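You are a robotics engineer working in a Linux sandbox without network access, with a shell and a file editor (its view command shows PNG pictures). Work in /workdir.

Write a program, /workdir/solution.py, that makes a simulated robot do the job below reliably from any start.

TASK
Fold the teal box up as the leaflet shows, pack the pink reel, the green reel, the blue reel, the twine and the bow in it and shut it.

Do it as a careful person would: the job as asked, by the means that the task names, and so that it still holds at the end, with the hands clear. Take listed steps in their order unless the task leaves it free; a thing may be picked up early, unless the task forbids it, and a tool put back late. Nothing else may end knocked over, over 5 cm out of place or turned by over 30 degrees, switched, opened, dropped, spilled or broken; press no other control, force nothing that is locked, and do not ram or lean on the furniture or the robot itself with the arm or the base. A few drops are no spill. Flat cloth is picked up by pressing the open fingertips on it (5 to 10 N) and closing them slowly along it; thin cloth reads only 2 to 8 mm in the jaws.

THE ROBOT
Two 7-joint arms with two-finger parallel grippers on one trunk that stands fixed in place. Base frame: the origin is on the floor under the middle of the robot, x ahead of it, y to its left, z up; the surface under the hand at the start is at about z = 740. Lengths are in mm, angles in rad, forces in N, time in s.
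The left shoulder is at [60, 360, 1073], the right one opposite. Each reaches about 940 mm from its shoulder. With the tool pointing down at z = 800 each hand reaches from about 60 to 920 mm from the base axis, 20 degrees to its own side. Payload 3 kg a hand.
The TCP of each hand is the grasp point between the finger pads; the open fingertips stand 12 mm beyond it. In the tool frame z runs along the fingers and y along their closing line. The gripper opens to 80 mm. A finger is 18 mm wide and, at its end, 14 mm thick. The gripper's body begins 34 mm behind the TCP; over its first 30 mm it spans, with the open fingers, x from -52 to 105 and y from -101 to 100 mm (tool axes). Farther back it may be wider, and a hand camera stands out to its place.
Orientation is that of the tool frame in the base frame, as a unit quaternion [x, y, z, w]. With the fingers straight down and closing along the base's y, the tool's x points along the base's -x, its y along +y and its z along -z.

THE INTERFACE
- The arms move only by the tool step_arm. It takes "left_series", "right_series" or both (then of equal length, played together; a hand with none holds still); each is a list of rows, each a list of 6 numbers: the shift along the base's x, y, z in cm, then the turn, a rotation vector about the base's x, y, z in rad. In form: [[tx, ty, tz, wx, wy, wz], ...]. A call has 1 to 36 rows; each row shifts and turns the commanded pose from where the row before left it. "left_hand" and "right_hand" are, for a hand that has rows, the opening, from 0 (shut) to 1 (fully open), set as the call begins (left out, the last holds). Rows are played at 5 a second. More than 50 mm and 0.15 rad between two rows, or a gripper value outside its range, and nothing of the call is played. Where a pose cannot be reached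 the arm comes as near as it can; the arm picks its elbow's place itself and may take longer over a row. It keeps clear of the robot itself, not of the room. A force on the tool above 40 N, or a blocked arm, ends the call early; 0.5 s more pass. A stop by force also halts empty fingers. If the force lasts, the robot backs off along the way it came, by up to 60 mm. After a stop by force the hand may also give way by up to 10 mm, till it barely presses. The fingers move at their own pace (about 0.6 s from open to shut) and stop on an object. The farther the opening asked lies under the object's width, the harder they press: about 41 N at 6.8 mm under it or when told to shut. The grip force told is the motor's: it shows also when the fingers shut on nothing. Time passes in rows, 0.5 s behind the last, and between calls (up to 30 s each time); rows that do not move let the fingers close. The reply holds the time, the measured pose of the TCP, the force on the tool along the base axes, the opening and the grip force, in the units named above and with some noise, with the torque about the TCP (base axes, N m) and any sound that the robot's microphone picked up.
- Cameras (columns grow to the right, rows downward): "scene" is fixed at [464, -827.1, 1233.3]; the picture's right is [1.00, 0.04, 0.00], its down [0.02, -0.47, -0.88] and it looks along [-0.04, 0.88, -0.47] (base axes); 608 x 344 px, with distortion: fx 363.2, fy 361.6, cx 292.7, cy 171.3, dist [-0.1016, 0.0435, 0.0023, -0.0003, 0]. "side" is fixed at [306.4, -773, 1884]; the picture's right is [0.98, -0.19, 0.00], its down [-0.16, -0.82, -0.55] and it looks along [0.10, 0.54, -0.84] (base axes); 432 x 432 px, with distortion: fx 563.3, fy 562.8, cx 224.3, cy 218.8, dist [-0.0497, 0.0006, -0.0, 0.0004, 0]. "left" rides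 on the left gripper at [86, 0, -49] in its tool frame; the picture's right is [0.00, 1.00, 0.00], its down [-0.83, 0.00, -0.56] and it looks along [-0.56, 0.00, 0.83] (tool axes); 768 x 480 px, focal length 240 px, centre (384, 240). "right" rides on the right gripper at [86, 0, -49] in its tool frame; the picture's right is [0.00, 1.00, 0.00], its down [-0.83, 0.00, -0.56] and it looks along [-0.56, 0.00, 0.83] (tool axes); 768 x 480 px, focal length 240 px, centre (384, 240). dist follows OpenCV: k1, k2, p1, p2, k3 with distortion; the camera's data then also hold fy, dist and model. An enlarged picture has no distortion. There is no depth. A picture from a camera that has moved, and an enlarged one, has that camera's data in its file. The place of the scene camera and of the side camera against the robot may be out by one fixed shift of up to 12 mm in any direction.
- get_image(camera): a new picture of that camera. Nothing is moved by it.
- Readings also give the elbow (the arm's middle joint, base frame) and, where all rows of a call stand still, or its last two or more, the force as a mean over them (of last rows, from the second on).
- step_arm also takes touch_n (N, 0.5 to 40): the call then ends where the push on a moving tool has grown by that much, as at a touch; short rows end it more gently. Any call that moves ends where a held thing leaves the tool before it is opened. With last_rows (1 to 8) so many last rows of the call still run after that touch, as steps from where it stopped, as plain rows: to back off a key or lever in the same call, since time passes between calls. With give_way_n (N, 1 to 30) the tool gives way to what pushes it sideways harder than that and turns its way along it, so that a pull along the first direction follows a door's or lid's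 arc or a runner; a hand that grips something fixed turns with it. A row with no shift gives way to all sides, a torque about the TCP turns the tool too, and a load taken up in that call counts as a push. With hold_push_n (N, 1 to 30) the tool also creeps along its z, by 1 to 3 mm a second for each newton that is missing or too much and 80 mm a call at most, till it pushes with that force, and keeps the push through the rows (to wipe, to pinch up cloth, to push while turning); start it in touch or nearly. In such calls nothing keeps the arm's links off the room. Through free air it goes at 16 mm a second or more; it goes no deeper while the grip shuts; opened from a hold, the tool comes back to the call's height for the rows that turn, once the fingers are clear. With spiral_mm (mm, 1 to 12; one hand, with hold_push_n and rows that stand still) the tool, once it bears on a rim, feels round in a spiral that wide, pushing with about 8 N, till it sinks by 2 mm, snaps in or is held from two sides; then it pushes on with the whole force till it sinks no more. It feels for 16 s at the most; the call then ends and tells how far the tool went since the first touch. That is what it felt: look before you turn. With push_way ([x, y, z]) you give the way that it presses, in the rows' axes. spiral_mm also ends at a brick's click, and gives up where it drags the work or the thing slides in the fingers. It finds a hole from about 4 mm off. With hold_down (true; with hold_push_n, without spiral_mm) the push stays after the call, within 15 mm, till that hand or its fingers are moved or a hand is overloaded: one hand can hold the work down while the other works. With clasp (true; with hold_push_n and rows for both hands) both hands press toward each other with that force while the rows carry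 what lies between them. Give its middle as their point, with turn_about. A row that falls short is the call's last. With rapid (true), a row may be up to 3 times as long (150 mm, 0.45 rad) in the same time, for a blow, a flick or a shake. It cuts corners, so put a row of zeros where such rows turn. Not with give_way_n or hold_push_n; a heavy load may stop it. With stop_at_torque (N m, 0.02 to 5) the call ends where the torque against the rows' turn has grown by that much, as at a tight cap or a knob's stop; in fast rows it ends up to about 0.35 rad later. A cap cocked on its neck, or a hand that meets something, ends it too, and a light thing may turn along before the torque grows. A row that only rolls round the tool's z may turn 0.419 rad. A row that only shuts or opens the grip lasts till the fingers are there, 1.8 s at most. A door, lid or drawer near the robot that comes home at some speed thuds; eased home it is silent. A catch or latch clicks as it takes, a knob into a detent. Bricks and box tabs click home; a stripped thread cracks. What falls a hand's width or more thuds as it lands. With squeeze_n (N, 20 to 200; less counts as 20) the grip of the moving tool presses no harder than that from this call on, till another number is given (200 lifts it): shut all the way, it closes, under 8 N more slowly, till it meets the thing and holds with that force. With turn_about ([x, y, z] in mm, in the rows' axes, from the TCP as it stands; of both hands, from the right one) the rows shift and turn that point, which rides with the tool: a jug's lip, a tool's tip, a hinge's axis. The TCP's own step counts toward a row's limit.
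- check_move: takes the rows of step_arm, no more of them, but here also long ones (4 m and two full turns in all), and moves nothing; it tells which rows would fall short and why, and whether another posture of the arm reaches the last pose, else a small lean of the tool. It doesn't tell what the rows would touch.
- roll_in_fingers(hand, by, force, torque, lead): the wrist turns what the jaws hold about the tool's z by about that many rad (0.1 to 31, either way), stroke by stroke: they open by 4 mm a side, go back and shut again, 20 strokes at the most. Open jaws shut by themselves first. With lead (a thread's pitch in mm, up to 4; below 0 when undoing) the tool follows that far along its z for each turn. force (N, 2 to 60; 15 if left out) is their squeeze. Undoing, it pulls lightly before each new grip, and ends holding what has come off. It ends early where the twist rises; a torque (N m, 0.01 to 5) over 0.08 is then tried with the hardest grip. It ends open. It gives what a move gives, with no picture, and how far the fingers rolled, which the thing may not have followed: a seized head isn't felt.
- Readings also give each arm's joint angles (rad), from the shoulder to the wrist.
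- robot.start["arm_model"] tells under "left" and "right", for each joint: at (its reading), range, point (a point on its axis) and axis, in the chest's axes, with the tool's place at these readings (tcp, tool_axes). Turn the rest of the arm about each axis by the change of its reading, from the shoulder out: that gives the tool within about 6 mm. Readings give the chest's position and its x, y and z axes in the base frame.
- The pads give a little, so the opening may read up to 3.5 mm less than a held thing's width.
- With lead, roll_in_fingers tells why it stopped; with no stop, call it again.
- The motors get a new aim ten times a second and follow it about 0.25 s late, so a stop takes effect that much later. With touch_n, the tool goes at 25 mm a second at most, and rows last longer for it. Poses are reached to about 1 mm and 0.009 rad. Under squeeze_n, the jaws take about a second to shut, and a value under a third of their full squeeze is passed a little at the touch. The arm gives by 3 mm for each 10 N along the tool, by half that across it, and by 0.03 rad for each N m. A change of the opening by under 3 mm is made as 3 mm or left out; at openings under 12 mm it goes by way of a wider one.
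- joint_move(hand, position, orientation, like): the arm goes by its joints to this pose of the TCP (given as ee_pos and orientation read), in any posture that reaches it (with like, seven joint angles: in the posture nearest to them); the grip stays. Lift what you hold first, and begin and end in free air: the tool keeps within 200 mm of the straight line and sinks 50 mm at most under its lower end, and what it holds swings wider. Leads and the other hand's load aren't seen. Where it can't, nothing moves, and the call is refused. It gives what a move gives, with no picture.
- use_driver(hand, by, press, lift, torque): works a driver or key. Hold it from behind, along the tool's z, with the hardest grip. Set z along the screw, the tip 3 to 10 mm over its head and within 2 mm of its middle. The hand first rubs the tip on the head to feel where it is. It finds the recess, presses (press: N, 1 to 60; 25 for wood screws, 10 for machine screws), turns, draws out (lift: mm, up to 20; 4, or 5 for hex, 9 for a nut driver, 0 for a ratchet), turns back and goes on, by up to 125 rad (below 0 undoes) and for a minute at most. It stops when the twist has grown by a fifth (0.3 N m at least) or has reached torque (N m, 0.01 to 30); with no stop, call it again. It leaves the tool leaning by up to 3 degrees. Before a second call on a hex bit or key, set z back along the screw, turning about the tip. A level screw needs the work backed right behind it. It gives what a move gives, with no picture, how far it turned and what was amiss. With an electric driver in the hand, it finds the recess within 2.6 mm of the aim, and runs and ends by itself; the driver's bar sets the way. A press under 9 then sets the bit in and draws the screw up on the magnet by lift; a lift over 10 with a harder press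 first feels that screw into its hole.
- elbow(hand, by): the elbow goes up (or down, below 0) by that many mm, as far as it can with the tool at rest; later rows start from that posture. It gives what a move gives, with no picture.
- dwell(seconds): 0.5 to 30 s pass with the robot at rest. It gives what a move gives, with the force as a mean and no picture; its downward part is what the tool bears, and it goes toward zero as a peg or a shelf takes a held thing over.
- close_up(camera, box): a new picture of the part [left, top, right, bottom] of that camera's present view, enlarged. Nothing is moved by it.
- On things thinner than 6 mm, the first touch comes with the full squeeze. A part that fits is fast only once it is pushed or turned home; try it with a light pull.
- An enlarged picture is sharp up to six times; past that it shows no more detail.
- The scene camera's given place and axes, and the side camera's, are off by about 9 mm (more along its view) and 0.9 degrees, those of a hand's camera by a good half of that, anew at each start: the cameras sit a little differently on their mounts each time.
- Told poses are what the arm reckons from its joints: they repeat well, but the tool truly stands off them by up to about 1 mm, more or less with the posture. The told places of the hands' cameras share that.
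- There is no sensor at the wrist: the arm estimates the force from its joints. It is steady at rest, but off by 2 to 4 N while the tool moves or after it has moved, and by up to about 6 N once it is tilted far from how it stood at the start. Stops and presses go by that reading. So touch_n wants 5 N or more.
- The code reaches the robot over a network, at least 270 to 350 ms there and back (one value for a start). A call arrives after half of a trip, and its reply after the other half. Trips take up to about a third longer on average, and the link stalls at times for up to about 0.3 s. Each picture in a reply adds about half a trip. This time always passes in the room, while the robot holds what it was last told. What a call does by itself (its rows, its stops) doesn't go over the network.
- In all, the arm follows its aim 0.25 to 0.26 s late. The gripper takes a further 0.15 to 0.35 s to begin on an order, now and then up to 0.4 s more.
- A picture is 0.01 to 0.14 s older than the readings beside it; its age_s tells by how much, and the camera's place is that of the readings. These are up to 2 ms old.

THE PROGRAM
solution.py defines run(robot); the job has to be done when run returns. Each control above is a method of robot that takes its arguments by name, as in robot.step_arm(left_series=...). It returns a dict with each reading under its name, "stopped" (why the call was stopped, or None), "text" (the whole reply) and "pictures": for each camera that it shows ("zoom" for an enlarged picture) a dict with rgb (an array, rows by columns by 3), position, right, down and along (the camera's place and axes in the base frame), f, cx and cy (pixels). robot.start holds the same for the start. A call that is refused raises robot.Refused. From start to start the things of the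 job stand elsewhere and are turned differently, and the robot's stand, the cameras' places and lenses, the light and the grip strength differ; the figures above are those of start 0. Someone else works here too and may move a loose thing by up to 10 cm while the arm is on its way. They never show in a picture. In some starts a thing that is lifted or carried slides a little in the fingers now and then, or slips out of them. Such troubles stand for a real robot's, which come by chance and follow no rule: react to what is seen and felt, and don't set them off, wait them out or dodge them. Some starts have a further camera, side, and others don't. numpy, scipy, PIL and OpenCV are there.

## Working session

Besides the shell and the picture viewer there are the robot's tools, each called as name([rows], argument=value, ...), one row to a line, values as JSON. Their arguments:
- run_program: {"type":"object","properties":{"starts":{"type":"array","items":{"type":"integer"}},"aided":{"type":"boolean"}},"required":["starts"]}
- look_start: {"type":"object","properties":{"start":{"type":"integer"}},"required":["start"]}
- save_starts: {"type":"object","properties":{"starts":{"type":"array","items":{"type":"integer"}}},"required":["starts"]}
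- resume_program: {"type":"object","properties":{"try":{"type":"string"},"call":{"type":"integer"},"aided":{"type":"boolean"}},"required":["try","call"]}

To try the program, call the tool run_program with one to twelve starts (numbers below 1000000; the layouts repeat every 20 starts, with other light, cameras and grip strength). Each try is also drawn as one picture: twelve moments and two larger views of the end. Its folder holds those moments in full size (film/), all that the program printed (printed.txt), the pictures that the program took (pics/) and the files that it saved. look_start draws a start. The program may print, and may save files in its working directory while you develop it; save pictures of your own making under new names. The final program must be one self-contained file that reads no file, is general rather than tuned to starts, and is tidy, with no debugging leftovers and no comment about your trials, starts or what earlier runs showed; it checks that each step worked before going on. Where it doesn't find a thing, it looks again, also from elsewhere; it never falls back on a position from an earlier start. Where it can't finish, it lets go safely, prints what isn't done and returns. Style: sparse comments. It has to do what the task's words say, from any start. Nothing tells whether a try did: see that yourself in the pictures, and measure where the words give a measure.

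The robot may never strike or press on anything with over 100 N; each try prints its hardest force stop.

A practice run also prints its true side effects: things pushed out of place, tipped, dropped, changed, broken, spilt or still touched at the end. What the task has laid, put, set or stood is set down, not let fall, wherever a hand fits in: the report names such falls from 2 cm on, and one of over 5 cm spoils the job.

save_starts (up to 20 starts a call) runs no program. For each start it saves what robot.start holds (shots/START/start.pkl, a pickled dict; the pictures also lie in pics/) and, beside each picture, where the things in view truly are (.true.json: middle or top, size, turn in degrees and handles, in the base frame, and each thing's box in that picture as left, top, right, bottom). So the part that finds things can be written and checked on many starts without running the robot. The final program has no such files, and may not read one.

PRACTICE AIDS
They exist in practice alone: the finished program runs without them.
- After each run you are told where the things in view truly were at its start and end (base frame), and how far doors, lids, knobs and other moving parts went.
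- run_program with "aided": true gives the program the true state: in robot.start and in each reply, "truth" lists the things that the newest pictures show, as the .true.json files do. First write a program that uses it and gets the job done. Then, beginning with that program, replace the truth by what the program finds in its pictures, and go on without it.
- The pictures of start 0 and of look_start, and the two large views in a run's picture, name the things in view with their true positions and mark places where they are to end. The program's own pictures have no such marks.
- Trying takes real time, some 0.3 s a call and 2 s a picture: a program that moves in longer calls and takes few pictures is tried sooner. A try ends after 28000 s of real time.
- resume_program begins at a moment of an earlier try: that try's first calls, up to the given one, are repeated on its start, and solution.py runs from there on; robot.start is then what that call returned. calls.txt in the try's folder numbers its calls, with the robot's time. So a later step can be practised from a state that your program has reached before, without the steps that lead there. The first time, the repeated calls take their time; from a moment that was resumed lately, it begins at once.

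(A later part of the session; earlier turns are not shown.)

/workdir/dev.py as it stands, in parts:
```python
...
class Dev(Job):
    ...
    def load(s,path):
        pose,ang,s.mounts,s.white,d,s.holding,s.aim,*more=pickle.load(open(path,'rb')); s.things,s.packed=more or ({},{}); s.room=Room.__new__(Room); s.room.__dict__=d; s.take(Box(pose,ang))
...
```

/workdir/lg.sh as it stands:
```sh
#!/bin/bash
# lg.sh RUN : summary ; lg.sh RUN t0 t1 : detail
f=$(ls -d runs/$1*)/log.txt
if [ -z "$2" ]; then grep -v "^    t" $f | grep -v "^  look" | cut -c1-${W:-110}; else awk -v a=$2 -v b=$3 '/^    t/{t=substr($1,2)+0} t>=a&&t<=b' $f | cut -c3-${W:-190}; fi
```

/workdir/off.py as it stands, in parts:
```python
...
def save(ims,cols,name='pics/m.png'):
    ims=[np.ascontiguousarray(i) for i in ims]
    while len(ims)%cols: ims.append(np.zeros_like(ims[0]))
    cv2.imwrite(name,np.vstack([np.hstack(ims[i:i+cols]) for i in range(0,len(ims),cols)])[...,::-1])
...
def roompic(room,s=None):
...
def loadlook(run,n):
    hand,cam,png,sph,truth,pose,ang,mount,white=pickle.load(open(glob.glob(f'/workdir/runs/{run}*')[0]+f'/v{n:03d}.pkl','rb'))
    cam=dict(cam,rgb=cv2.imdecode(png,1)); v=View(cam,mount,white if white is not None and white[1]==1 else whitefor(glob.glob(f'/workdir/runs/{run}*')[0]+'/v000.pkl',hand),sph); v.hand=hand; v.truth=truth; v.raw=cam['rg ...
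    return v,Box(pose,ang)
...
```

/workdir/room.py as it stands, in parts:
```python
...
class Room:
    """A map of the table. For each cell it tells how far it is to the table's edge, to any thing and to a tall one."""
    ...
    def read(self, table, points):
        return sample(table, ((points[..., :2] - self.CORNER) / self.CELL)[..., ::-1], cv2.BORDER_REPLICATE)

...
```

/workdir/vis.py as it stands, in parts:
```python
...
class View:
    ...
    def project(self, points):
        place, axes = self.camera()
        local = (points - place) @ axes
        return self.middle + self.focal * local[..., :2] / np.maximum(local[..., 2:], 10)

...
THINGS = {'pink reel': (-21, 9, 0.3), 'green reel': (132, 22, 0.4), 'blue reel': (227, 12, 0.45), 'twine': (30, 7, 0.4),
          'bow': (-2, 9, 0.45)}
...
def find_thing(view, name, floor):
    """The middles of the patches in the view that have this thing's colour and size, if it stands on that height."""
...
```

View /workdir/runs/066_start63/film.png

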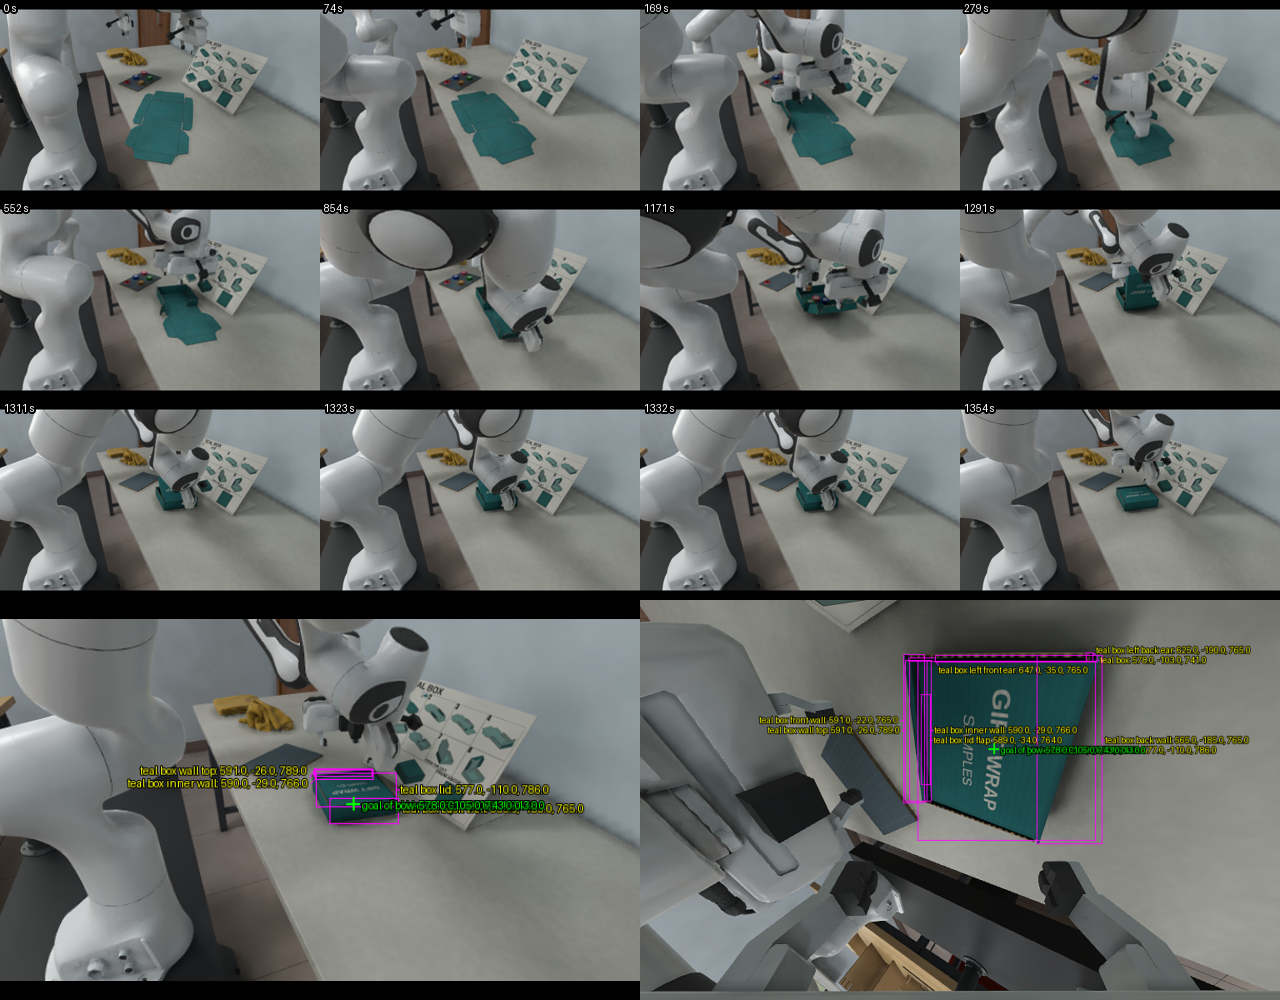

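```bash
cd /workdir && W=150 ./lg.sh 066_start69 400 560 | head -60
```

```text
  t402 go L[-25.6,-210.5,130.6] e[0.2,1.2,0.6] F[-0.5,-0.3,-0.2] g0 r[39.2,91.6,15.1] e[-1.7,0.3,-0.3] F[-2.3,3.3,20.7] g80 
look v24 l moved[0.4,-0.8,-0.0] err[-0.1,1.0,0.3] be+=-34/-34 s+=81/80 top=1/7 be-=-32/-33 s-=81/81
  t407 hover L[129.8,-61.0,130.6] e[-0.2,-1.0,0.6] F[-1.3,1.0,1.1] g0 r[39.6,90.7,15.1] e[-1.7,0.2,-0.3] F[-2.2,3.3,20.7] g80 
look v25 l moved[-0.3,0.5,-0.2] err[0.3,0.5,0.2] be+=-34/-34 s+=81/81 fe+=93/94 be-=-32/-33 s-=81/80 top=1/7
  t413 sink L[129.7,-60.0,49.3] e[-0.3,-0.0,0.3] F[-2.0,0.8,2.5] g0 r[39.0,91.3,15.1] e[-1.7,0.2,-0.3] F[-2.1,3.4,21.0] g80 
  t416 go L[100.0,-59.6,48.9] e[0.0,0.4,-0.1] F[0.5,-0.7,1.3] g0 r[39.0,91.3,15.1] e[-1.7,0.2,-0.3] F[-3.0,2.3,20.2] g80 
  t418 go L[129.5,-60.3,49.2] e[-0.5,-0.3,0.2] F[-2.0,0.6,0.2] g0 r[39.1,91.3,15.1] e[-1.6,0.2,-0.3] F[-2.8,2.0,20.4] g80 
  t420 go L[130.2,-60.1,130.1] e[0.2,-0.1,0.1] F[-0.8,-0.0,1.4] g0 r[39.1,91.3,15.1] e[-1.6,0.2,-0.3] F[-2.7,2.1,20.7] g80 
  t422 hover L[-130.2,-60.0,129.8] e[-0.2,-0.0,-0.2] F[-0.5,0.4,1.3] g0 r[39.1,91.3,15.1] e[-1.6,0.2,-0.3] F[-1.6,4.2,21.2] g80 
look v26 l moved[0.1,-0.8,-0.1] err[0.1,1.3,0.1] be+=-34/-34 s+=87/82 fe-=92/93 s-=81/80 be-=-32/-32 fe+=93/93
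  t428 sink L[-130.0,-60.2,49.2] e[-0.0,-0.2,0.2] F[-1.0,0.7,2.6] g0 r[39.2,90.5,15.1] e[-1.6,0.2,-0.3] F[-2.6,2.0,20.6] g80 
  t431 go L[-100.4,-60.3,49.4] e[-0.4,-0.3,0.4] F[-2.4,0.0,0.9] g0 r[39.2,90.5,15.1] e[-1.6,0.2,-0.3] F[-2.8,2.3,20.5] g80 
  t433 go L[-129.5,-60.4,48.9] e[0.5,-0.4,-0.1] F[-1.5,0.9,1.1] g0 r[39.2,90.5,15.1] e[-1.6,0.2,-0.3] F[-2.8,1.8,20.1] g80 
  t435 go L[-130.2,-60.2,130.2] e[-0.2,-0.2,0.2] F[-0.4,3.2,0.6] g0 r[39.2,90.5,15.1] e[-1.6,0.2,-0.3] F[-2.8,2.4,20.5] g80 
  t439 hover L[-25.1,-226.7,130.5] e[-0.1,-0.7,0.5] F[-0.2,1.5,0.4] g50 r[39.2,90.5,15.1] e[-1.6,0.2,-0.3] F[-2.8,2.4,20.5] g80 
look v27 l moved[1.5,1.1,0.7] err[-1.2,-0.0,0.8] be+=-34/-34 s+=87/84 be-=-32/-32 top=1/7 s-=86/80
  t443 sink L[-24.9,-227.0,24.6] e[0.1,-1.0,0.3] F[0.2,1.2,3.0] g50 r[41.6,91.4,15.1] e[-1.6,0.2,-0.3] F[-2.9,2.4,20.3] g80 
  t461 go L[-26.5,-71.9,52.8] e[-1.5,-0.9,2.8] F[-1.7,-2.6,7.4] g49 r[41.6,91.3,15.1] e[-1.6,0.1,-0.3] F[-3.1,2.4,20.4] g80 
  t463 go L[-25.7,-63.5,46.3] e[-0.7,-0.5,2.3] F[-1.1,-1.2,7.7] g42 r[41.6,91.3,15.1] e[-1.6,0.1,-0.3] F[-3.0,2.4,20.4] g80 
  t464 go L[-25.6,-64.1,42.9] e[-0.6,1.9,6.9] F[0.5,3.2,14.7] g38 r[41.6,91.3,15.1] e[-1.6,0.1,-0.3] F[-3.1,1.6,19.7] g80 
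  t466 go L[-25.8,-65.1,43.1] e[-0.8,2.4,13.1] F[4.3,1.9,24.8] g36 r[41.6,91.3,15.1] e[-1.6,0.1,-0.3] F[-3.8,1.9,19.3] g80 
  t467 go L[-25.8,-68.3,43.0] e[-0.8,2.7,17.0] F[6.4,-0.7,35.3] g28 r[41.7,91.3,15.1] e[-1.5,0.1,-0.3] F[-4.2,2.4,18.9] g80 
  t468 go L[-26.3,-70.5,42.7] e[0.0,0.0,0.0] F[1.5,-1.2,4.3] g22 r[40.5,91.5,15.7] e[-2.6,0.3,0.3] F[-1.6,-0.2,1.5] g80 stopped in row 3 (left hand)
t468 a hand met more force than it should @do/lock/go
  t470 go L[-27.1,-70.2,43.6] e[0.0,0.0,0.0] F[0.5,0.5,5.8] g22 r[41.0,91.4,15.7] e[-2.2,0.2,0.3] F[-1.0,-0.5,1.1] g80 stopped in row 1 (left hand):
  t473 go l[-26.9,-70.7,43.6] e[0.2,-0.5,0.0] F[1.0,1.7,4.1] g22 R[40.8,92.0,189.2] e[-0.4,0.6,-0.8] F[-0.8,0.2,0.8] g80 
  t480 look_over L[-371.4,-201.8,348.9] e[-1.4,-1.8,-1.1] F[-0.3,1.1,0.3] g80 R[-370.6,200.0,351.2] e[-0.6,-0.0,1.2] F[-1.0,-1.0,0.8] g80 
  t482 look_over L[-369.9,-200.0,350.0] e[0.1,-0.0,0.0] F[-2.2,-0.7,1.6] g80 R[-370.6,200.1,351.2] e[-0.6,0.1,1.2] F[-0.3,-0.7,-0.1] g80 
find v29 moved[0.1,-4.1,-0.3] err[0.7,0.3,0.4] be+=-34/-34 s+=87/85 fe+=89/93 inner=26/-0 top=57/7
  t490 hover R[39.9,92.5,130.1] e[-0.1,0.5,0.1] F[0.2,-0.8,1.2] g80 
look v30 r moved[-0.3,0.9,-0.1] err[1.1,-0.6,0.3] be+=-34/-34 s+=87/86 be-=-32/-33 s-=86/83 fe+=89/93 inner=26/-0
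  t502 sink R[40.5,91.8,21.5] e[0.5,-0.2,-0.5] F[-0.2,-0.5,0.7] g80 
  t505 go R[40.5,91.7,15.1] e[0.0,0.0,0.0] F[-0.9,-0.2,1.8] g80 touch
  t508 go R[40.5,91.6,14.8] e[-1.8,-0.0,-0.3] F[-2.0,1.5,21.4] g80 
  t518 hover L[129.6,-60.5,130.3] e[-0.4,-0.5,0.3] F[-0.5,-0.5,1.6] g0 r[40.5,91.6,14.8] e[-1.8,-0.0,-0.3] F[-1.5,1.5,21.8] g80 
look v31 l moved[0.1,-1.0,-0.1] err[0.9,0.4,0.3] be+=-34/-34 s+=87/87 fe+=89/93 be-=-32/-33 inner=26/-0 s-=86/84
  t523 sink L[130.0,-60.5,48.6] e[-0.0,-0.5,-0.4] F[-0.2,1.4,1.1] g0 r[40.6,90.6,14.8] e[-1.8,-0.0,-0.3] F[-1.7,1.8,21.5] g80 
  t525 go L[100.7,-60.0,49.2] e[0.7,-0.0,0.2] F[1.2,-1.2,0.4] g0 r[40.6,90.6,14.8] e[-1.8,-0.0,-0.3] F[-2.0,1.4,21.0] g80 
  t528 go L[129.7,-60.8,49.3] e[-0.3,-0.8,0.3] F[-2.9,1.6,0.4] g0 r[40.6,90.6,14.8] e[-1.8,-0.0,-0.3] F[-2.1,1.6,21.1] g80 
  t530 go L[130.6,-60.7,129.9] e[0.6,-0.7,-0.1] F[-0.3,1.4,0.1] g0 r[40.6,90.6,14.8] e[-1.8,-0.0,-0.3] F[-2.0,1.5,20.9] g80 
  t533 hover L[-52.7,-61.0,130.1] e[0.0,0.0,0.0] F[-1.8,0.1,1.2] g0 r[40.6,90.6,14.9] e[-1.8,-0.0,-0.2] F[-2.2,1.8,18.1] g80 out of reach left hand 
  t534 hover L[-52.3,-60.9,130.4] e[0.0,0.0,0.0] F[-1.7,-0.8,1.8] g0 r[40.6,90.6,14.8] e[-1.8,-0.0,-0.3] F[-2.2,1.1,21.0] g80 out of reach left hand
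t534 an arm did not get where it was sent @do/nudge_side/come_down
  t537 go L[-52.5,-66.2,189.7] e[-0.3,-0.1,-0.3] F[-1.4,-0.6,1.2] g0 r[40.6,90.6,14.8] e[-1.8,-0.0,-0.3] F[-2.0,1.7,21.2] g80 
  t540 go R[42.4,91.5,182.4] e[1.7,0.8,-7.6] F[-0.0,-0.4,0.0] g80 
  t541 look_over L[-651.5,61.4,259.2] e[0.0,0.0,0.0] F[-1.1,0.6,0.5] g80 R[-532.8,203.1,283.1] e[0.0,0.0,0.0] F[-1.0,-0.2,-1.1] g80 out of reach lef
  t545 look_over L[-370.4,-200.8,350.3] e[-0.4,-0.8,0.3] F[-0.2,2.5,1.7] g80 R[-370.5,199.8,350.0] e[-0.5,-0.2,0.0] F[-0.2,0.4,-0.7] g80 
find v33 moved[-0.2,0.9,0.1] err[0.2,-0.5,0.3] be+=-34/-34 s+=87/87 fe+=89/93 inner=26/-0 top=57/7
  t554 hover R[40.5,92.6,129.8] e[0.5,0.6,-0.2] F[-0.6,-0.6,-0.4] g80 
look v34 r moved[-0.6,0.2,0.0] err[0.9,-0.7,0.4] be+=-34/-34 s+=87/86 be-=-32/-33 s-=86/83 fe+=89/93 inner=26/-0
  t560 sink R[40.4,91.4,21.2] e[0.4,-0.6,-0.8] F[0.2,1.2,0.5] g80 
```

```bash
cd /workdir && W=150 ./lg.sh 066_start73 405 452; W=150 ./lg.sh 066_start63 412 446
```

```text
  t405 go L[-130.1,-59.7,48.5] e[-0.1,0.3,-0.5] F[-2.1,-1.6,-1.4] g0 r[41.6,90.3,15.3] e[-1.7,1.1,-0.2] F[-1.8,4.6,20.2] g80 
  t407 go L[-129.6,-59.8,129.6] e[0.4,0.2,-0.4] F[0.4,0.2,0.1] g0 r[41.6,90.3,15.3] e[-1.7,1.1,-0.2] F[-1.8,4.4,20.1] g80 
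  t412 hover L[-26.3,-226.1,129.2] e[-1.3,-0.1,-0.8] F[-0.4,-0.3,-1.0] g50 r[41.6,90.3,15.3] e[-1.7,1.1,-0.2] F[-1.3,5.1,20.4] g80 
look v25 l moved[-1.4,1.4,0.1] err[0.3,0.4,0.4] be+=-34/-34 s+=87/84 be-=-34/-33 top=8/8 s-=86/81
  t417 sink L[-26.2,-225.9,24.0] e[-1.2,0.1,-0.3] F[-0.7,0.0,0.6] g50 r[40.5,91.7,15.3] e[-1.7,1.1,-0.2] F[-2.0,4.4,19.8] g80 
  t435 go L[-26.2,-71.1,51.7] e[-1.2,-0.1,1.7] F[-1.7,-1.6,5.1] g50 r[40.8,91.7,15.3] e[-1.4,1.2,-0.2] F[-1.3,5.4,19.8] g80 
  t437 go L[-25.6,-62.6,46.2] e[-0.6,0.4,2.2] F[0.2,-2.7,4.6] g42 r[40.8,91.7,15.3] e[-1.4,1.2,-0.2] F[-1.3,4.9,19.7] g80 
  t439 go L[-26.0,-65.4,37.8] e[-1.0,0.6,1.8] F[-1.8,0.6,5.0] g36 r[40.8,91.6,15.3] e[-1.4,1.1,-0.2] F[-1.3,5.2,19.6] g80 
  t440 go L[-25.4,-67.2,30.6] e[-0.4,0.3,0.6] F[-0.7,1.2,4.1] g33 r[40.8,91.6,15.3] e[-1.4,1.1,-0.2] F[-1.1,4.9,19.9] g80 
  t442 go L[-25.1,-70.8,26.6] e[-0.1,0.2,0.6] F[-0.2,1.7,3.1] g25 r[40.8,91.4,15.3] e[-1.4,0.9,-0.2] F[-1.1,4.6,20.0] g80 
  t444 go L[-25.7,-72.1,25.8] e[-0.7,1.4,4.8] F[3.3,-3.0,10.4] g24 r[40.8,91.4,15.3] e[-1.4,0.9,-0.2] F[-1.6,4.6,19.5] g80 
  t446 go L[-25.4,-73.5,26.1] e[-0.4,2.5,5.1] F[0.4,2.8,10.3] g20 r[40.8,91.4,15.3] e[-1.4,0.9,-0.2] F[-1.4,4.5,19.3] g80 
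  t447 go L[-25.8,-73.9,26.3] e[0.0,0.0,0.0] F[0.1,0.6,-0.2] g9 r[41.6,90.4,15.4] e[-0.5,-0.1,-0.1] F[1.9,-0.2,14.7] g80 stopped in row 3 (right han
  t450 go L[-24.3,-77.9,22.0] e[0.7,0.1,0.0] F[-1.3,0.9,-0.3] g30 r[41.7,90.6,15.5] e[-0.5,0.1,0.0] F[0.5,0.8,1.5] g80 
t450 a hand met more force than it should @do/lock/go
  t422 go L[-25.2,-70.9,51.8] e[-0.2,0.1,1.8] F[-1.2,-1.6,4.8] g50 r[38.4,91.4,15.3] e[-1.7,0.7,-0.4] F[-0.8,3.9,19.3] g79 
  t424 go L[-24.4,-62.0,46.4] e[0.6,1.0,2.4] F[0.5,-1.4,6.9] g42 r[38.5,91.3,15.3] e[-1.7,0.6,-0.4] F[-0.4,3.1,19.6] g79 
  t426 go L[-24.5,-64.3,38.1] e[0.5,1.7,2.1] F[-2.0,1.1,6.0] g36 r[38.5,91.2,15.3] e[-1.7,0.5,-0.4] F[-0.4,3.4,19.3] g79 
  t427 go L[-24.6,-66.2,31.7] e[0.4,1.3,1.7] F[-0.7,1.4,6.4] g32 r[38.5,91.2,15.3] e[-1.7,0.5,-0.4] F[-1.0,3.4,19.5] g79 
  t429 go L[-24.9,-69.4,27.4] e[0.1,1.6,1.4] F[-0.3,1.5,3.0] g27 r[38.5,91.2,15.3] e[-1.7,0.5,-0.4] F[-1.2,3.1,19.7] g80 
  t430 go L[-24.5,-70.8,24.7] e[0.5,2.7,3.7] F[2.2,0.5,8.6] g24 r[38.5,91.0,15.3] e[-1.7,0.3,-0.4] F[-1.2,2.5,18.8] g80 
  t432 go L[-24.4,-73.2,24.7] e[0.6,2.8,3.7] F[0.5,3.0,8.3] g20 r[38.5,90.9,15.3] e[-1.7,0.2,-0.4] F[-1.5,1.7,18.9] g80 
  t435 go L[-24.6,-76.7,25.3] e[0.4,-0.7,4.3] F[5.0,-6.4,11.3] g13 r[38.5,91.0,15.3] e[-1.7,0.3,-0.4] F[-2.0,1.7,18.3] g80 
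  t437 go L[-25.1,-77.6,23.8] e[-0.1,-1.6,2.8] F[1.3,-7.9,9.0] g10 r[38.5,91.2,15.3] e[-1.7,0.5,-0.4] F[0.9,4.6,19.7] g80 
  t439 go L[-25.1,-77.5,23.3] e[-0.1,0.5,7.3] F[3.8,-5.1,16.0] g10 r[38.5,91.2,15.3] e[-1.7,0.5,-0.4] F[0.2,4.6,18.7] g80 
  t441 go L[-25.1,-77.4,22.7] e[-0.1,0.6,6.7] F[1.2,-4.4,16.0] g11 r[38.5,91.2,15.3] e[-1.7,0.5,-0.4] F[-0.4,2.1,20.9] g80  heard: click, click
  t443 go L[-24.7,-77.6,21.4] e[0.3,0.4,-0.6] F[-0.1,-0.3,0.2] g30 r[38.5,91.2,15.3] e[-1.7,0.5,-0.4] F[-0.7,0.6,18.5] g80 
  t445 go L[-24.3,-77.6,129.9] e[0.7,0.4,-0.1] F[-0.9,0.6,0.5] g30 r[38.5,91.2,15.3] e[-1.7,0.5,-0.4] F[0.8,3.8,19.3] g80 
look v26 l moved[-0.2,-2.2,-0.5] err[0.7,1.6,-0.4] be+=-36/-36 top=79/81 s+=89/86 inner=100/97 front=90/87 fe-=90/93 fe+=90/92
EP 5 the far back ear t446 [471.1,-162.5,175.6]
```

```bash
cd /workdir && W=170 ./lg.sh 066_start65 138 156; echo; W=170 ./lg.sh 066_start65 440 471; echo; W=170 ./lg.sh 066_start79 635 662; ls runs/066_start*/exc*
```

```text
  t152 go R[-13.0,436.1,15.4] e[0.0,0.0,0.0] F[0.8,-0.1,3.4] g80 stopped in row 29 (right hand): the force on the tool passed its limit at 40 N (the readings are from a
t152 a hand met more force than it should @make_room/slide/slide
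  t154 go L[-2.3,-201.5,244.9] e[0.2,0.0,0.1] F[-1.4,-0.2,-1.1] g0 r[-12.7,436.2,15.4] e[0.3,0.1,0.0] F[1.8,0.2,4.0] g80 

  t441 go L[-24.9,-210.0,47.3] e[0.4,0.6,0.4] F[-0.9,0.7,2.3] g0 r[39.4,91.7,15.3] e[-0.8,1.4,-0.2] F[-1.2,1.8,17.7] g80 
  t443 go L[-24.6,-210.7,129.6] e[0.7,0.0,-0.4] F[0.2,0.7,0.0] g0 r[39.4,91.7,15.3] e[-0.8,1.4,-0.2] F[-0.4,1.6,21.5] g80 
look v28 l moved[0.2,-1.1,-0.4] err[-0.1,-0.1,-0.2] be+=-35/-34 s+=82/81 top=8/9 be-=-36/-36 s-=81/81
  t449 hover L[130.3,-60.3,130.2] e[0.3,-0.3,0.2] F[-0.8,0.1,0.0] g0 r[38.6,90.8,15.3] e[-0.8,1.4,-0.2] F[-1.1,1.4,19.0] g80 
look v29 l moved[-0.0,0.8,0.1] err[-0.3,-0.9,-0.1] be+=-35/-35 s+=82/81 fe+=92/93 be-=-36/-36 s-=81/80
  t454 sink L[130.2,-60.0,52.3] e[0.2,-0.0,3.3] F[-1.7,-0.1,-0.9] g0 r[38.9,91.4,15.3] e[-0.8,1.3,-0.2] F[-1.1,1.9,18.7] g80 
  t455 sink L[130.2,-60.0,52.3] e[0.2,-0.0,3.3] F[-1.6,-0.3,-1.1] g0 r[38.9,91.4,15.3] e[-0.8,1.3,-0.2] F[-1.1,1.7,18.7] g80 
t455 an arm did not get where it was sent @do/nudge_side/come_down
  t458 go L[130.3,-65.9,158.9] e[0.0,0.0,0.0] F[-1.4,0.6,-0.4] g0 r[39.0,91.4,15.3] e[-0.7,1.3,-0.2] F[-1.0,1.6,18.3] g80 out of reach left hand out of reach, approache
  t461 go R[40.2,89.8,184.2] e[1.2,-1.6,-5.8] F[0.4,-1.5,1.4] g80 
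  t461 look_over L[-257.9,356.6,158.7] e[-0.1,0.3,-0.2] F[-1.6,0.9,-1.2] g0 R[-391.4,476.8,184.2] e[0.0,0.0,0.0] F[0.8,-1.3,1.4] g80 EXC
t461 the arms would run into each other @recover/recover/find_box
  t463 go R[-391.4,476.9,239.2] e[0.0,0.2,0.0] F[0.3,-1.3,0.7] g80 
  t466 go L[-256.5,351.7,213.3] e[0.0,0.2,0.1] F[-0.2,0.6,-0.2] g0 
  t466 look_over L[-256.5,351.7,213.3] e[0.0,0.0,0.0] F[-0.2,0.6,-0.2] g0 R[-391.5,476.8,239.2] e[-0.1,-0.1,0.0] F[0.4,-1.5,0.6] g80 EXC
t466 the arms would run into each other @recover/recover/find_box
  t468 go R[-391.5,476.9,294.3] e[0.0,0.2,0.1] F[0.3,1.1,-0.6] g80 
  t470 go L[-255.3,346.2,267.9] e[-0.2,-0.5,0.2] F[-2.4,1.7,-1.2] g0 
  t470 look_over L[-255.3,346.2,267.9] e[0.0,0.0,0.0] F[-2.4,1.7,-1.2] g0 R[-391.4,477.0,294.2] e[0.1,0.1,-0.1] F[0.4,0.9,-0.5] g80 EXC
t470 the arms would run into each other @recover/recover/find_box
  t470 look_over L[-255.3,346.2,267.9] e[0.0,0.0,0.0] F[-2.4,1.7,-1.2] g0 R[-391.4,477.0,294.2] e[0.0,0.0,0.0] F[0.4,0.9,-0.5] g80 EXC
END the arms would run into each other

  t636 sink L[0.6,-78.1,42.0] e[0.6,-0.1,0.0] F[1.2,1.1,-0.1] g34 
  t638 go L[0.6,-78.1,42.1] e[0.6,-0.1,0.1] F[1.4,0.8,0.6] g9 
  t644 go L[-71.7,21.9,42.5] e[0.4,-0.7,0.0] F[1.4,-0.8,-0.3] g9 
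  t646 go L[-71.7,21.9,42.4] e[0.4,-0.7,-0.1] F[0.9,-0.1,-0.4] g34 
  t649 go L[-71.4,22.0,129.9] e[0.7,-0.6,-0.1] F[-0.6,1.7,-1.2] g34 
  t649 look_over L[-460.5,301.7,129.9] e[0.0,0.0,0.0] F[-0.6,1.7,-1.2] g34 R[-393.3,610.4,189.5] e[-0.4,0.1,-0.5] F[0.1,0.9,0.0] g0 EXC
t649 the arms would run into each other @make_room/slide/slide
  t652 go R[-393.3,610.0,244.8] e[0.0,-0.5,0.3] F[0.5,0.3,0.5] g0 
  t654 go L[-460.9,301.6,189.9] e[-0.1,-0.3,-0.1] F[-0.1,1.6,-1.2] g34 
  t654 look_over L[-460.9,301.6,189.9] e[0.0,0.0,0.0] F[-0.1,1.6,-1.2] g34 R[-393.3,609.9,244.8] e[0.0,-0.1,0.0] F[0.4,0.4,0.5] g0 EXC
t654 the arms would run into each other @recover/recover/find_box
  t656 go R[-393.2,609.7,299.5] e[0.1,-0.3,-0.3] F[0.2,-0.3,0.0] g0 
  t659 go L[-460.1,301.7,245.2] e[0.4,0.1,0.3] F[-1.1,-0.3,-0.3] g34 
  t659 look_over L[-460.1,301.7,245.2] e[0.0,0.0,0.0] F[-1.1,-0.3,-0.3] g34 R[-393.2,609.7,299.5] e[0.0,0.0,0.0] F[0.0,0.0,-0.1] g0 EXC
t659 the arms would run into each other @recover/recover/find_box
  t662 go L[-460.4,301.8,300.2] e[-0.3,0.0,0.0] F[-0.3,1.6,-0.4] g34 
  t662 look_over L[-460.4,301.8,300.2] e[0.0,0.0,0.0] F[-0.3,1.6,-0.4] g34 R[-393.2,609.8,299.5] e[0.0,0.1,0.0] F[0.2,-0.1,0.0] g0 EXC
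t662 the arms would run into each other @recover/recover/find_box
  t662 look_over L[-460.4,301.8,300.2] e[0.0,0.0,0.0] F[-0.3,1.6,-0.4] g34 R[-393.2,609.8,299.5] e[0.0,0.0,0.0] F[0.2,-0.1,0.0] g0 EXC
END the arms would run into each other
runs/066_start60/exc_1154.pkl
runs/066_start60/exc_1205.pkl
runs/066_start60/exc_1255.pkl
runs/066_start65/exc_152.pkl
runs/066_start65/exc_461.pkl
runs/066_start65/exc_466.pkl
runs/066_start65/exc_470.pkl
runs/066_start69/exc_468.pkl
runs/066_start73/exc_447.pkl
runs/066_start73/exc_558.pkl
runs/066_start73/exc_665.pkl
runs/066_start73/exc_772.pkl
runs/066_start73/exc_878.pkl
runs/066_start79/exc_244.pkl
runs/066_start79/exc_263.pkl
runs/066_start79/exc_649.pkl
runs/066_start79/exc_654.pkl
runs/066_start79/exc_659.pkl
runs/066_start79/exc_662.pkl
```

```bash
cd /workdir && W=150 ./lg.sh 066_start79 250 266; echo;  W=150 ./lg.sh 066_start60 990 1160 | cut -c1-130; cat off.py
```

```text
  t250 hover R[-27.7,114.5,129.9] e[0.3,0.5,-0.1] F[-0.3,-0.4,0.9] g80 
look v15 r moved[-0.5,0.2,-0.2] err[0.4,0.8,0.5] be-=-35/-34 s-=86/85 be+=-35/-34 s+=86/85
  t255 sink R[-28.1,114.4,21.5] e[-0.1,0.4,-0.5] F[-0.2,-0.8,0.4] g80 
  t258 go R[-27.9,114.1,15.3] e[0.0,0.0,0.0] F[0.5,-0.3,0.6] g80 touch
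  t263 go R[-80.3,143.7,15.5] e[0.0,0.0,0.0] F[0.3,0.5,0.5] g80 stopped in row 19 (right hand): the force on the tool passed its limit at 40 N (the 
t263 a hand met more force than it should @make_room/slide/slide
  t266 go L[-0.2,-199.9,244.6] e[-0.1,-0.4,-0.2] F[-0.5,0.8,-0.6] g62 r[-80.0,143.6,15.5] e[0.3,-0.1,0.0] F[0.9,0.5,0.3] g80 

  t992 go l[-0.1,-77.6,64.3] e[-1.4,1.6,-0.8] F[-1.0,0.1,17.5] g80 R[0.5,170.5,241.0] e[0.5,0.5,1.0] F[-0.4,-0.9,-0.1] g40 
  t994 go L[1.5,-79.2,121.8] e[0.2,0.1,-8.2] F[0.3,-0.7,0.0] g80 
look v54 r moved[-0.6,0.2,0.1] err[2.0,-1.7,-0.1] top=82/80 inner=97/97 front=89/91 fe+=90/93 fe-=90/91 flap=51/53 s+=89/89 s-=89/
EP 11 packing the pink reel t996 [520.8,-109.5,185.9]
  t1001 stand_by R[-0.5,330.4,192.6] e[-0.5,0.4,2.6] F[0.6,-1.1,0.2] g40 
  t1002 stand_by R[0.4,329.5,189.6] e[0.4,-0.5,-0.4] F[-0.4,-1.2,-1.2] g40 
  t1004 look_inside L[-0.9,12.3,160.1] e[-0.9,0.3,0.1] F[0.3,-1.1,0.5] g80 
look v55 l moved[1.7,-1.3,0.1] err[0.5,-0.2,-0.0] flap=51/53 top=82/80 inner=97/97 s+=89/88 be-=101/100 s-=89/87 be+=92/92 front=8
  t1010 search L[44.2,-266.8,280.0] e[-0.6,0.2,0.0] F[-0.6,-0.6,1.2] g80 
  t1016 search L[-160.4,-294.8,279.6] e[-1.1,1.0,-0.4] F[0.2,-0.3,2.3] g80 
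  t1020 search L[39.3,-315.9,279.9] e[-0.3,0.8,-0.1] F[-0.2,-0.8,0.9] g80 
  t1026 search L[72.1,-469.1,280.0] e[-1.5,2.0,0.0] F[-0.0,0.5,2.2] g80 
  t1034 search L[-79.3,-0.6,279.9] e[-1.1,2.0,-0.1] F[-0.5,0.1,0.2] g80 
  t1040 search L[125.0,27.0,279.7] e[-0.9,0.8,-0.3] F[-0.6,-0.0,2.2] g80 
  t1046 look_over L[-370.5,-199.2,350.2] e[-0.5,0.8,0.2] F[-1.9,-0.8,0.8] g80 R[-368.8,198.9,349.5] e[1.2,-1.1,-0.5] F[0.2,-2.6,-0
t1049 it was not found @do/search
  t1051 look_over L[-370.3,-200.1,349.9] e[-0.3,-0.1,-0.1] F[-0.6,-0.3,1.0] g80 R[-370.2,199.9,350.3] e[-0.2,-0.1,0.3] F[-1.4,-1.5
find v65 moved[-0.4,-1.6,-0.1] err[1.1,1.3,-0.1] w+=95/97 flap=51/52 be+=92/92 s+=89/87 lid=10/4 fe+=90/93 top=82/80 back=23/27
  t1060 stand_by R[0.1,329.4,190.8] e[0.1,-0.6,0.8] F[1.8,-2.3,-0.5] g80 
  t1063 look_inside L[-0.8,11.4,160.6] e[-0.8,-0.6,0.6] F[0.4,0.8,1.6] g80 
look v66 l moved[0.6,1.5,-0.0] err[0.4,-0.1,-0.1] flap=51/52 top=82/80 be-=101/101 inner=97/97 s-=89/87 be+=92/93 s+=89/88 front=8
  t1069 search L[44.1,-268.5,280.1] e[-1.3,-1.5,0.1] F[-0.5,0.1,2.2] g80 
  t1075 search L[-160.2,-296.7,279.5] e[-1.5,-0.6,-0.5] F[1.4,0.6,2.0] g80 
  t1079 search L[39.1,-317.2,279.8] e[-1.1,-0.5,-0.2] F[-0.5,-0.6,1.7] g80 
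  t1085 search L[73.0,-471.1,279.8] e[-1.5,-0.0,-0.2] F[0.4,-0.3,2.7] g80 
  t1093 search L[-79.5,-2.8,280.3] e[-1.4,0.0,0.3] F[-0.3,1.0,2.1] g80 
  t1099 search L[124.2,25.6,280.5] e[-1.8,-0.6,0.5] F[-0.2,-0.1,2.0] g80 
  t1106 look_over L[-372.1,-200.3,350.2] e[-2.1,-0.3,0.2] F[-0.1,-0.1,2.1] g80 R[-370.0,199.8,349.8] e[0.0,-0.2,-0.2] F[-0.6,-1.3,
t1109 it was not found @do/search
  t1111 look_over L[-370.0,-200.4,350.2] e[0.0,-0.4,0.2] F[-0.8,0.3,1.8] g80 R[-370.2,199.9,350.9] e[-0.2,-0.1,0.9] F[-0.6,-1.1,0.
find v76 moved[-0.7,-1.5,0.0] err[1.3,1.3,-0.1] w+=95/97 flap=51/52 be+=92/93 s+=89/88 lid=10/5 fe+=90/93 top=82/80 back=23/27
  t1119 stand_by R[-0.9,329.4,190.2] e[-0.9,-0.6,0.2] F[-0.0,-2.3,-0.4] g80 
  t1123 look_inside L[-0.5,11.0,161.0] e[-0.5,-1.0,1.0] F[-0.3,-0.5,1.8] g80 
look v77 l moved[1.1,1.0,0.0] err[0.1,0.4,-0.0] flap=51/52 top=82/80 inner=97/97 be-=101/101 s+=89/88 s-=89/87 be+=92/93 front=89/
  t1129 search L[45.1,-269.3,280.5] e[-0.4,-1.8,0.5] F[1.1,0.9,1.3] g80 
  t1135 search L[-158.9,-297.1,279.9] e[-0.3,-0.6,-0.1] F[0.2,-1.1,1.7] g80 
  t1139 search L[40.1,-318.3,280.1] e[-0.2,-1.0,0.1] F[-0.4,0.4,0.7] g80 
  t1144 search L[73.5,-471.7,280.1] e[-1.0,0.0,0.1] F[0.1,1.2,2.9] g80 
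  t1153 search L[-78.8,-3.5,280.0] e[-1.0,-0.2,-0.0] F[1.8,-0.3,2.1] g80 
  t1154 search L[-78.5,-3.5,280.1] e[-0.7,-0.1,0.1] F[1.9,-0.3,2.2] g80 EXC
t1154 the arms would run into each other @do/search/travel
  t1157 go R[1.6,330.8,246.0] e[0.4,0.4,0.3] F[2.0,-2.1,-2.8] g80 
import pickle,glob,json,sys,time
for f in ('core','kin','vis','room'): exec(open(f'/workdir/{f}.py').read())
np.set_printoptions(precision=2,suppress=True,linewidth=170)
def whitefor(path,hand):
    return white_of(cv2.imdecode(pickle.load(open(path[:-8]+('v000.pkl' if hand==L else 'v001.pkl'),'rb'))[2],1))
def loadv(path,mounts=None):
    hand,cam,png,sph,truth=pickle.load(open(path,'rb'))[:5]
    cam=dict(cam,rgb=cv2.imdecode(png,1))
    v=View(cam,(mounts or {}).get(hand,np.zeros(6)),whitefor(path,hand),sph); v.hand=hand; v.truth=truth; v.raw=cam['rgb']
    return v
def startv(s,hand):
    S=pickle.load(open(f'/workdir/shots/{s}/start.pkl','rb'))
    other=R if hand==L else L
    pose=lambda h:(np.array(S[h+'_ee_pos']),Rot.from_quat(S[h+'_orientation']).as_matrix())
    parts=[finger_spheres(*pose(h),80) for h in (L,R)]+[Arm(S,other).spheres(np.array(S[other+'_joint angles']))]
    v=View(S['pictures'][hand],np.zeros(6),white_of(S['pictures'][hand]['rgb']),[np.concatenate(c) for c in zip(*parts)]); v.hand=hand; v.raw=S['pictures'][hand]['rgb']
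    return v
def save(ims,cols,name='pics/m.png'):
    ims=[np.ascontiguousarray(i) for i in ims]
    while len(ims)%cols: ims.append(np.zeros_like(ims[0]))
    cv2.imwrite(name,np.vstack([np.hstack(ims[i:i+cols]) for i in range(0,len(ims),cols)])[...,::-1])
def truth(s):
    return {t['name']:t for f in glob.glob(f'/workdir/shots/{s%20}/pics/*.true.json') for t in json.load(open(f))['things']}
def tbox(s):
    b=truth(s)['teal box']; return Box((*b['centre'][:2],b['yaw']))
def roompic(room,s=None):
    im=np.zeros((*room.SHAPE,3),np.uint8); im[room.to_edge>0]=(170,170,170); im[room.to_thing<=0]=(60,60,220); im[room.to_tall<=0]=(220,60,60)
    if hasattr(room,'dbg'): im[room.dbg[2]]=im[room.dbg[2]]//2+np.array((0,70,70),np.uint8)
    if s is not None:
        T=truth(s)
        for n,col in (('box leaflet',(255,255,0)),('gift wrap work board',(0,255,0))):
            if n not in T: continue
            t=T[n]; c=vec(*t['centre'][:2]); r=turn(UP,t['yaw'])[:2,:2]
            P=np.array([c+r@(vec(a,b)*t['size'][:2]/2) for a,b in ((1,1),(1,-1),(-1,-1),(-1,1))])
            cv2.polylines(im,[np.round((P-room.CORNER)/4)[:,::-1].astype(np.int32)],True,col)
    return np.ascontiguousarray(im[::-1,::-1])
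SURV={s:f'runs/061_start{s}' for s in (40,43,44,47,48,51,52,54,56,57,58,59)}; SURV.update({21:'runs/060_start21',26:'runs/060_start26'})
def survey(s):
    mounts={h:np.zeros(6) for h in (L,R)}
    vs=[loadv(f,mounts) for f in sorted(glob.glob(SURV[s]+'/v00[0-5].pkl'))]
    f=fit_box(vs,tbox(s),{},list(mounts.values()),(14,10,6,3,3)); box,q=f.box,f.good/(f.good+f.bad)
    return vs,box,q,mounts
def loadlook(run,n):
    hand,cam,png,sph,truth,pose,ang,mount,white=pickle.load(open(glob.glob(f'/workdir/runs/{run}*')[0]+f'/v{n:03d}.pkl','rb'))
    cam=dict(cam,rgb=cv2.imdecode(png,1)); v=View(cam,mount,white if white is not None and white[1]==1 else whitefor(glob.glob(f'/workdir/runs/{run}*')[0]+'/v000.pkl',hand),sph); v.hand=hand; v.truth=truth; v.raw=cam['rgb']; v.white=white
    return v,Box(pose,ang)
def slack_of(b): return {n:4.0 if abs(a)>3 else 0.7 for n,a in b.angles.items()}
def overlay(v,box,gain=1.5):
    im=np.clip(v.raw*gain,0,255).astype(np.uint8); im[v.open==0]//=2
    for f in box.faces()[::2]: cv2.polylines(im,[np.round(v.project(f)*16).astype(np.int32)],True,(255,255,0),1,cv2.LINE_AA,4)
    (o,p,pix,n),t=match_outline(v,box,3)
    for u in pix: cv2.circle(im,tuple(np.round(u).astype(int).tolist()),2,(255,0,0),-1)
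    P,tr,fo,off=v.dbg
    for u in P[tr&(~fo|(abs(off)>1.8))]: cv2.circle(im,tuple(np.round(u).astype(int).tolist()),3,(255,0,255),1)
    return im
```

```bash
cd /workdir && cat > t11.py <<'E'
exec(open('off.py').read())
ims=[]
for n in (57,58,59,60):
    v,b=loadlook('066_start60',n)
    ims.append(cv2.resize(v.raw,None,fx=0.8,fy=0.8))
    T={t['name']:t for t in v.truth}
    if 'pink reel' in T:
        px=v.project(np.array(T['pink reel']['centre'])+(0,0,9))
        x,y=np.round(px).astype(int); h=cv2.cvtColor(v.rgb,cv2.COLOR_RGB2HSV)
        print(n,px,v.white,[np.round(h[y+dy,x+dx],2) for dx,dy in ((8,0),(-8,0),(0,8),(0,-8))],[(k,len(find_thing(v,k,6))) for k in THINGS])
        print(find_thing(v,'pink reel',6))
save(ims,2)
st=pickle.load(open('runs/066_start60/state_0.pkl','rb')); print(st[7])
room=Room.__new__(Room); room.__dict__=st[4]
save([cv2.resize(roompic(room,0),None,fx=2,fy=2)],1,'pics/m2.png')
E
python3 t11.py
```

```text
57 [59.17 -4.13] [0.99 1.   0.94] [array([ 13.22,   0.02, 114.74], dtype=float32), array([ 19.29,   0.02, 115.63], dtype=float32), array([ 25.61,   0.03, 161.07], dtype=float32), array([  3.03,   0.02, 126.82], dtype=float32)] [('pink reel', 0), ('green reel', 1), ('blue reel', 1), ('twine', 1), ('bow', 1)]
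[]
58 [277.82  -7.44] [0.99 1.   0.94] [array([ 40.83,   0.02, 114.04], dtype=float32), array([ 37.25,   0.01, 112.9 ], dtype=float32), array([ 28.2 ,   0.02, 172.28], dtype=float32), array([ 28.89,   0.01, 141.25], dtype=float32)] [('pink reel', 0), ('green reel', 1), ('blue reel', 1), ('twine', 1), ('bow', 1)]
[]
59 [383.01 195.82] [0.99 1.   0.94] [array([348.26,   0.18, 181.09], dtype=float32), array([346.61,   0.2 , 175.37], dtype=float32), array([345.62,   0.29, 166.12], dtype=float32), array([346.69,   0.24, 170.48], dtype=float32)] [('pink reel', 1), ('green reel', 1), ('blue reel', 1), ('twine', 1), ('bow', 1)]
[array([354.68, 349.59, 755.5 ])]Traceback (most recent call last):
  File "/workdir/t11.py", line 10, in <module>
    print(n,px,v.white,[np.round(h[y+dy,x+dx],2) for dx,dy in ((8,0),(-8,0),(0,8),(0,-8))],[(k,len(find_thing(v,k,6))) for k in THINGS])
                                 ~^^^^^^^^^^^
IndexError: index 1070 is out of bounds for axis 1 with size 768
```

View /workdir/pics/m.png

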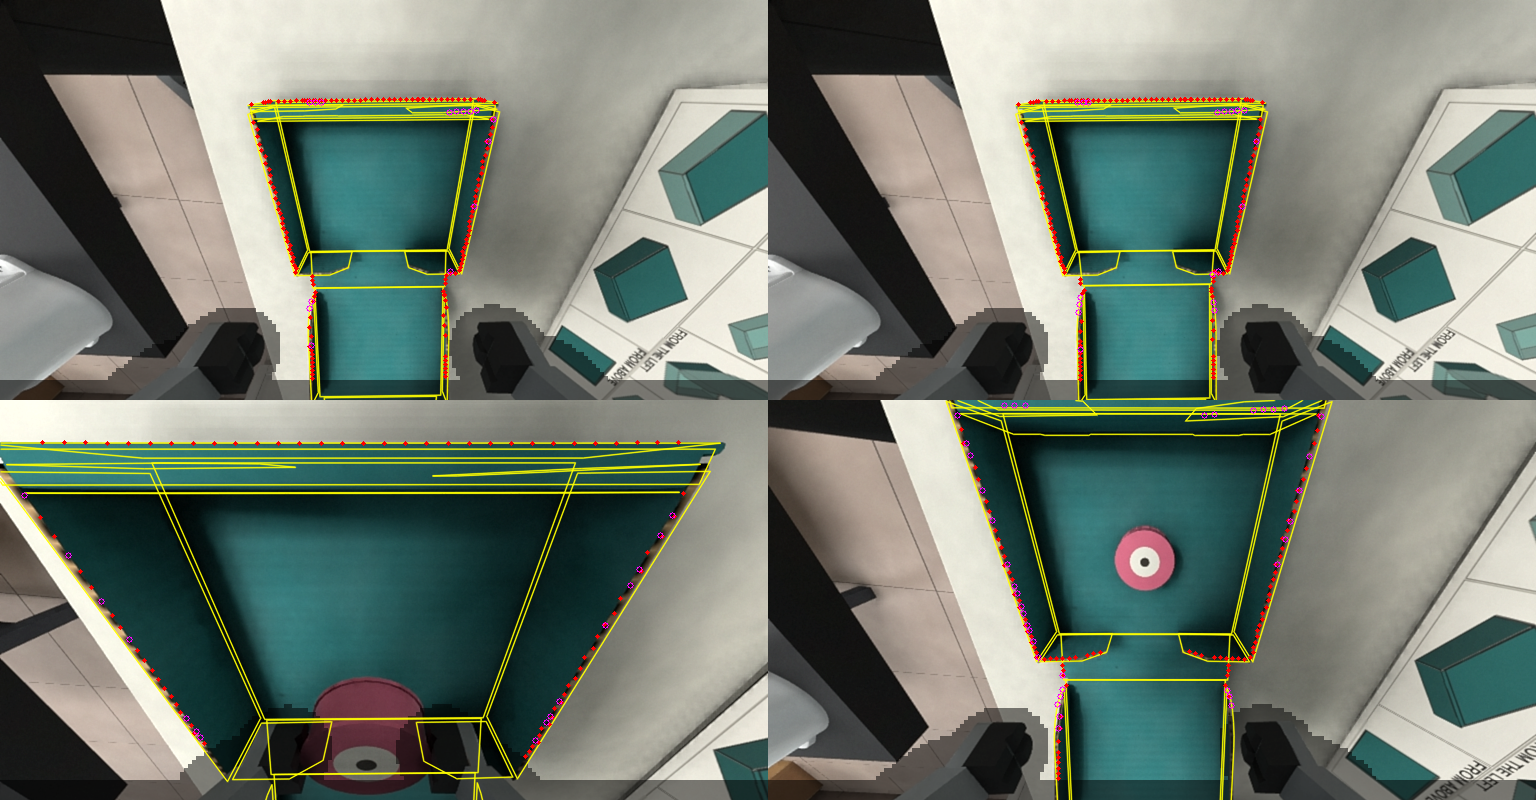

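View /workdir/pics/m2.png

```text
The path /workdir/pics/m2.png does not exist. Please provide a valid path.
```

```bash
cd /workdir && cat > t11.py <<'E'
exec(open('off.py').read())
ims=[]
for s in (60,63,65,69,73,79):
    st=pickle.load(open(f'runs/066_start{s}/state_0.pkl','rb')); print(s,{k:v[:2].round() for k,v in st[7].items()})
    room=Room.__new__(Room); room.__dict__=st[4]
    ims.append(cv2.resize(roompic(room,s),None,fx=1.5,fy=1.5))
save(ims,3,'pics/m.png')
E
python3 t11.py
```

```text
60 {'blue reel': array([375., 269.]), 'twine': array([462., 244.]), 'bow': array([389., 185.])}
63 {'green reel': array([532., 181.]), 'blue reel': array([465., 233.]), 'twine': array([469., 140.]), 'bow': array([391., 190.]), 'pink reel': array([537., 274.])}
65 {'pink reel': array([481., 348.]), 'blue reel': array([538., 287.]), 'twine': array([614., 306.]), 'bow': array([590., 223.]), 'green reel': array([561., 369.])}
69 {'green reel': array([614., 170.]), 'blue reel': array([567., 240.]), 'twine': array([543., 152.]), 'bow': array([481., 220.]), 'pink reel': array([643., 258.])}
73 {'pink reel': array([668.,  -0.]), 'green reel': array([586.,  40.]), 'twine': array([584., 120.]), 'blue reel': array([662.,  81.]), 'bow': array([662., 166.])}
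79 {'pink reel': array([328.,  26.]), 'green reel': array([394.,  89.]), 'blue reel': array([410.,  -1.]), 'twine': array([472.,  64.]), 'bow': array([485., -25.])}
```

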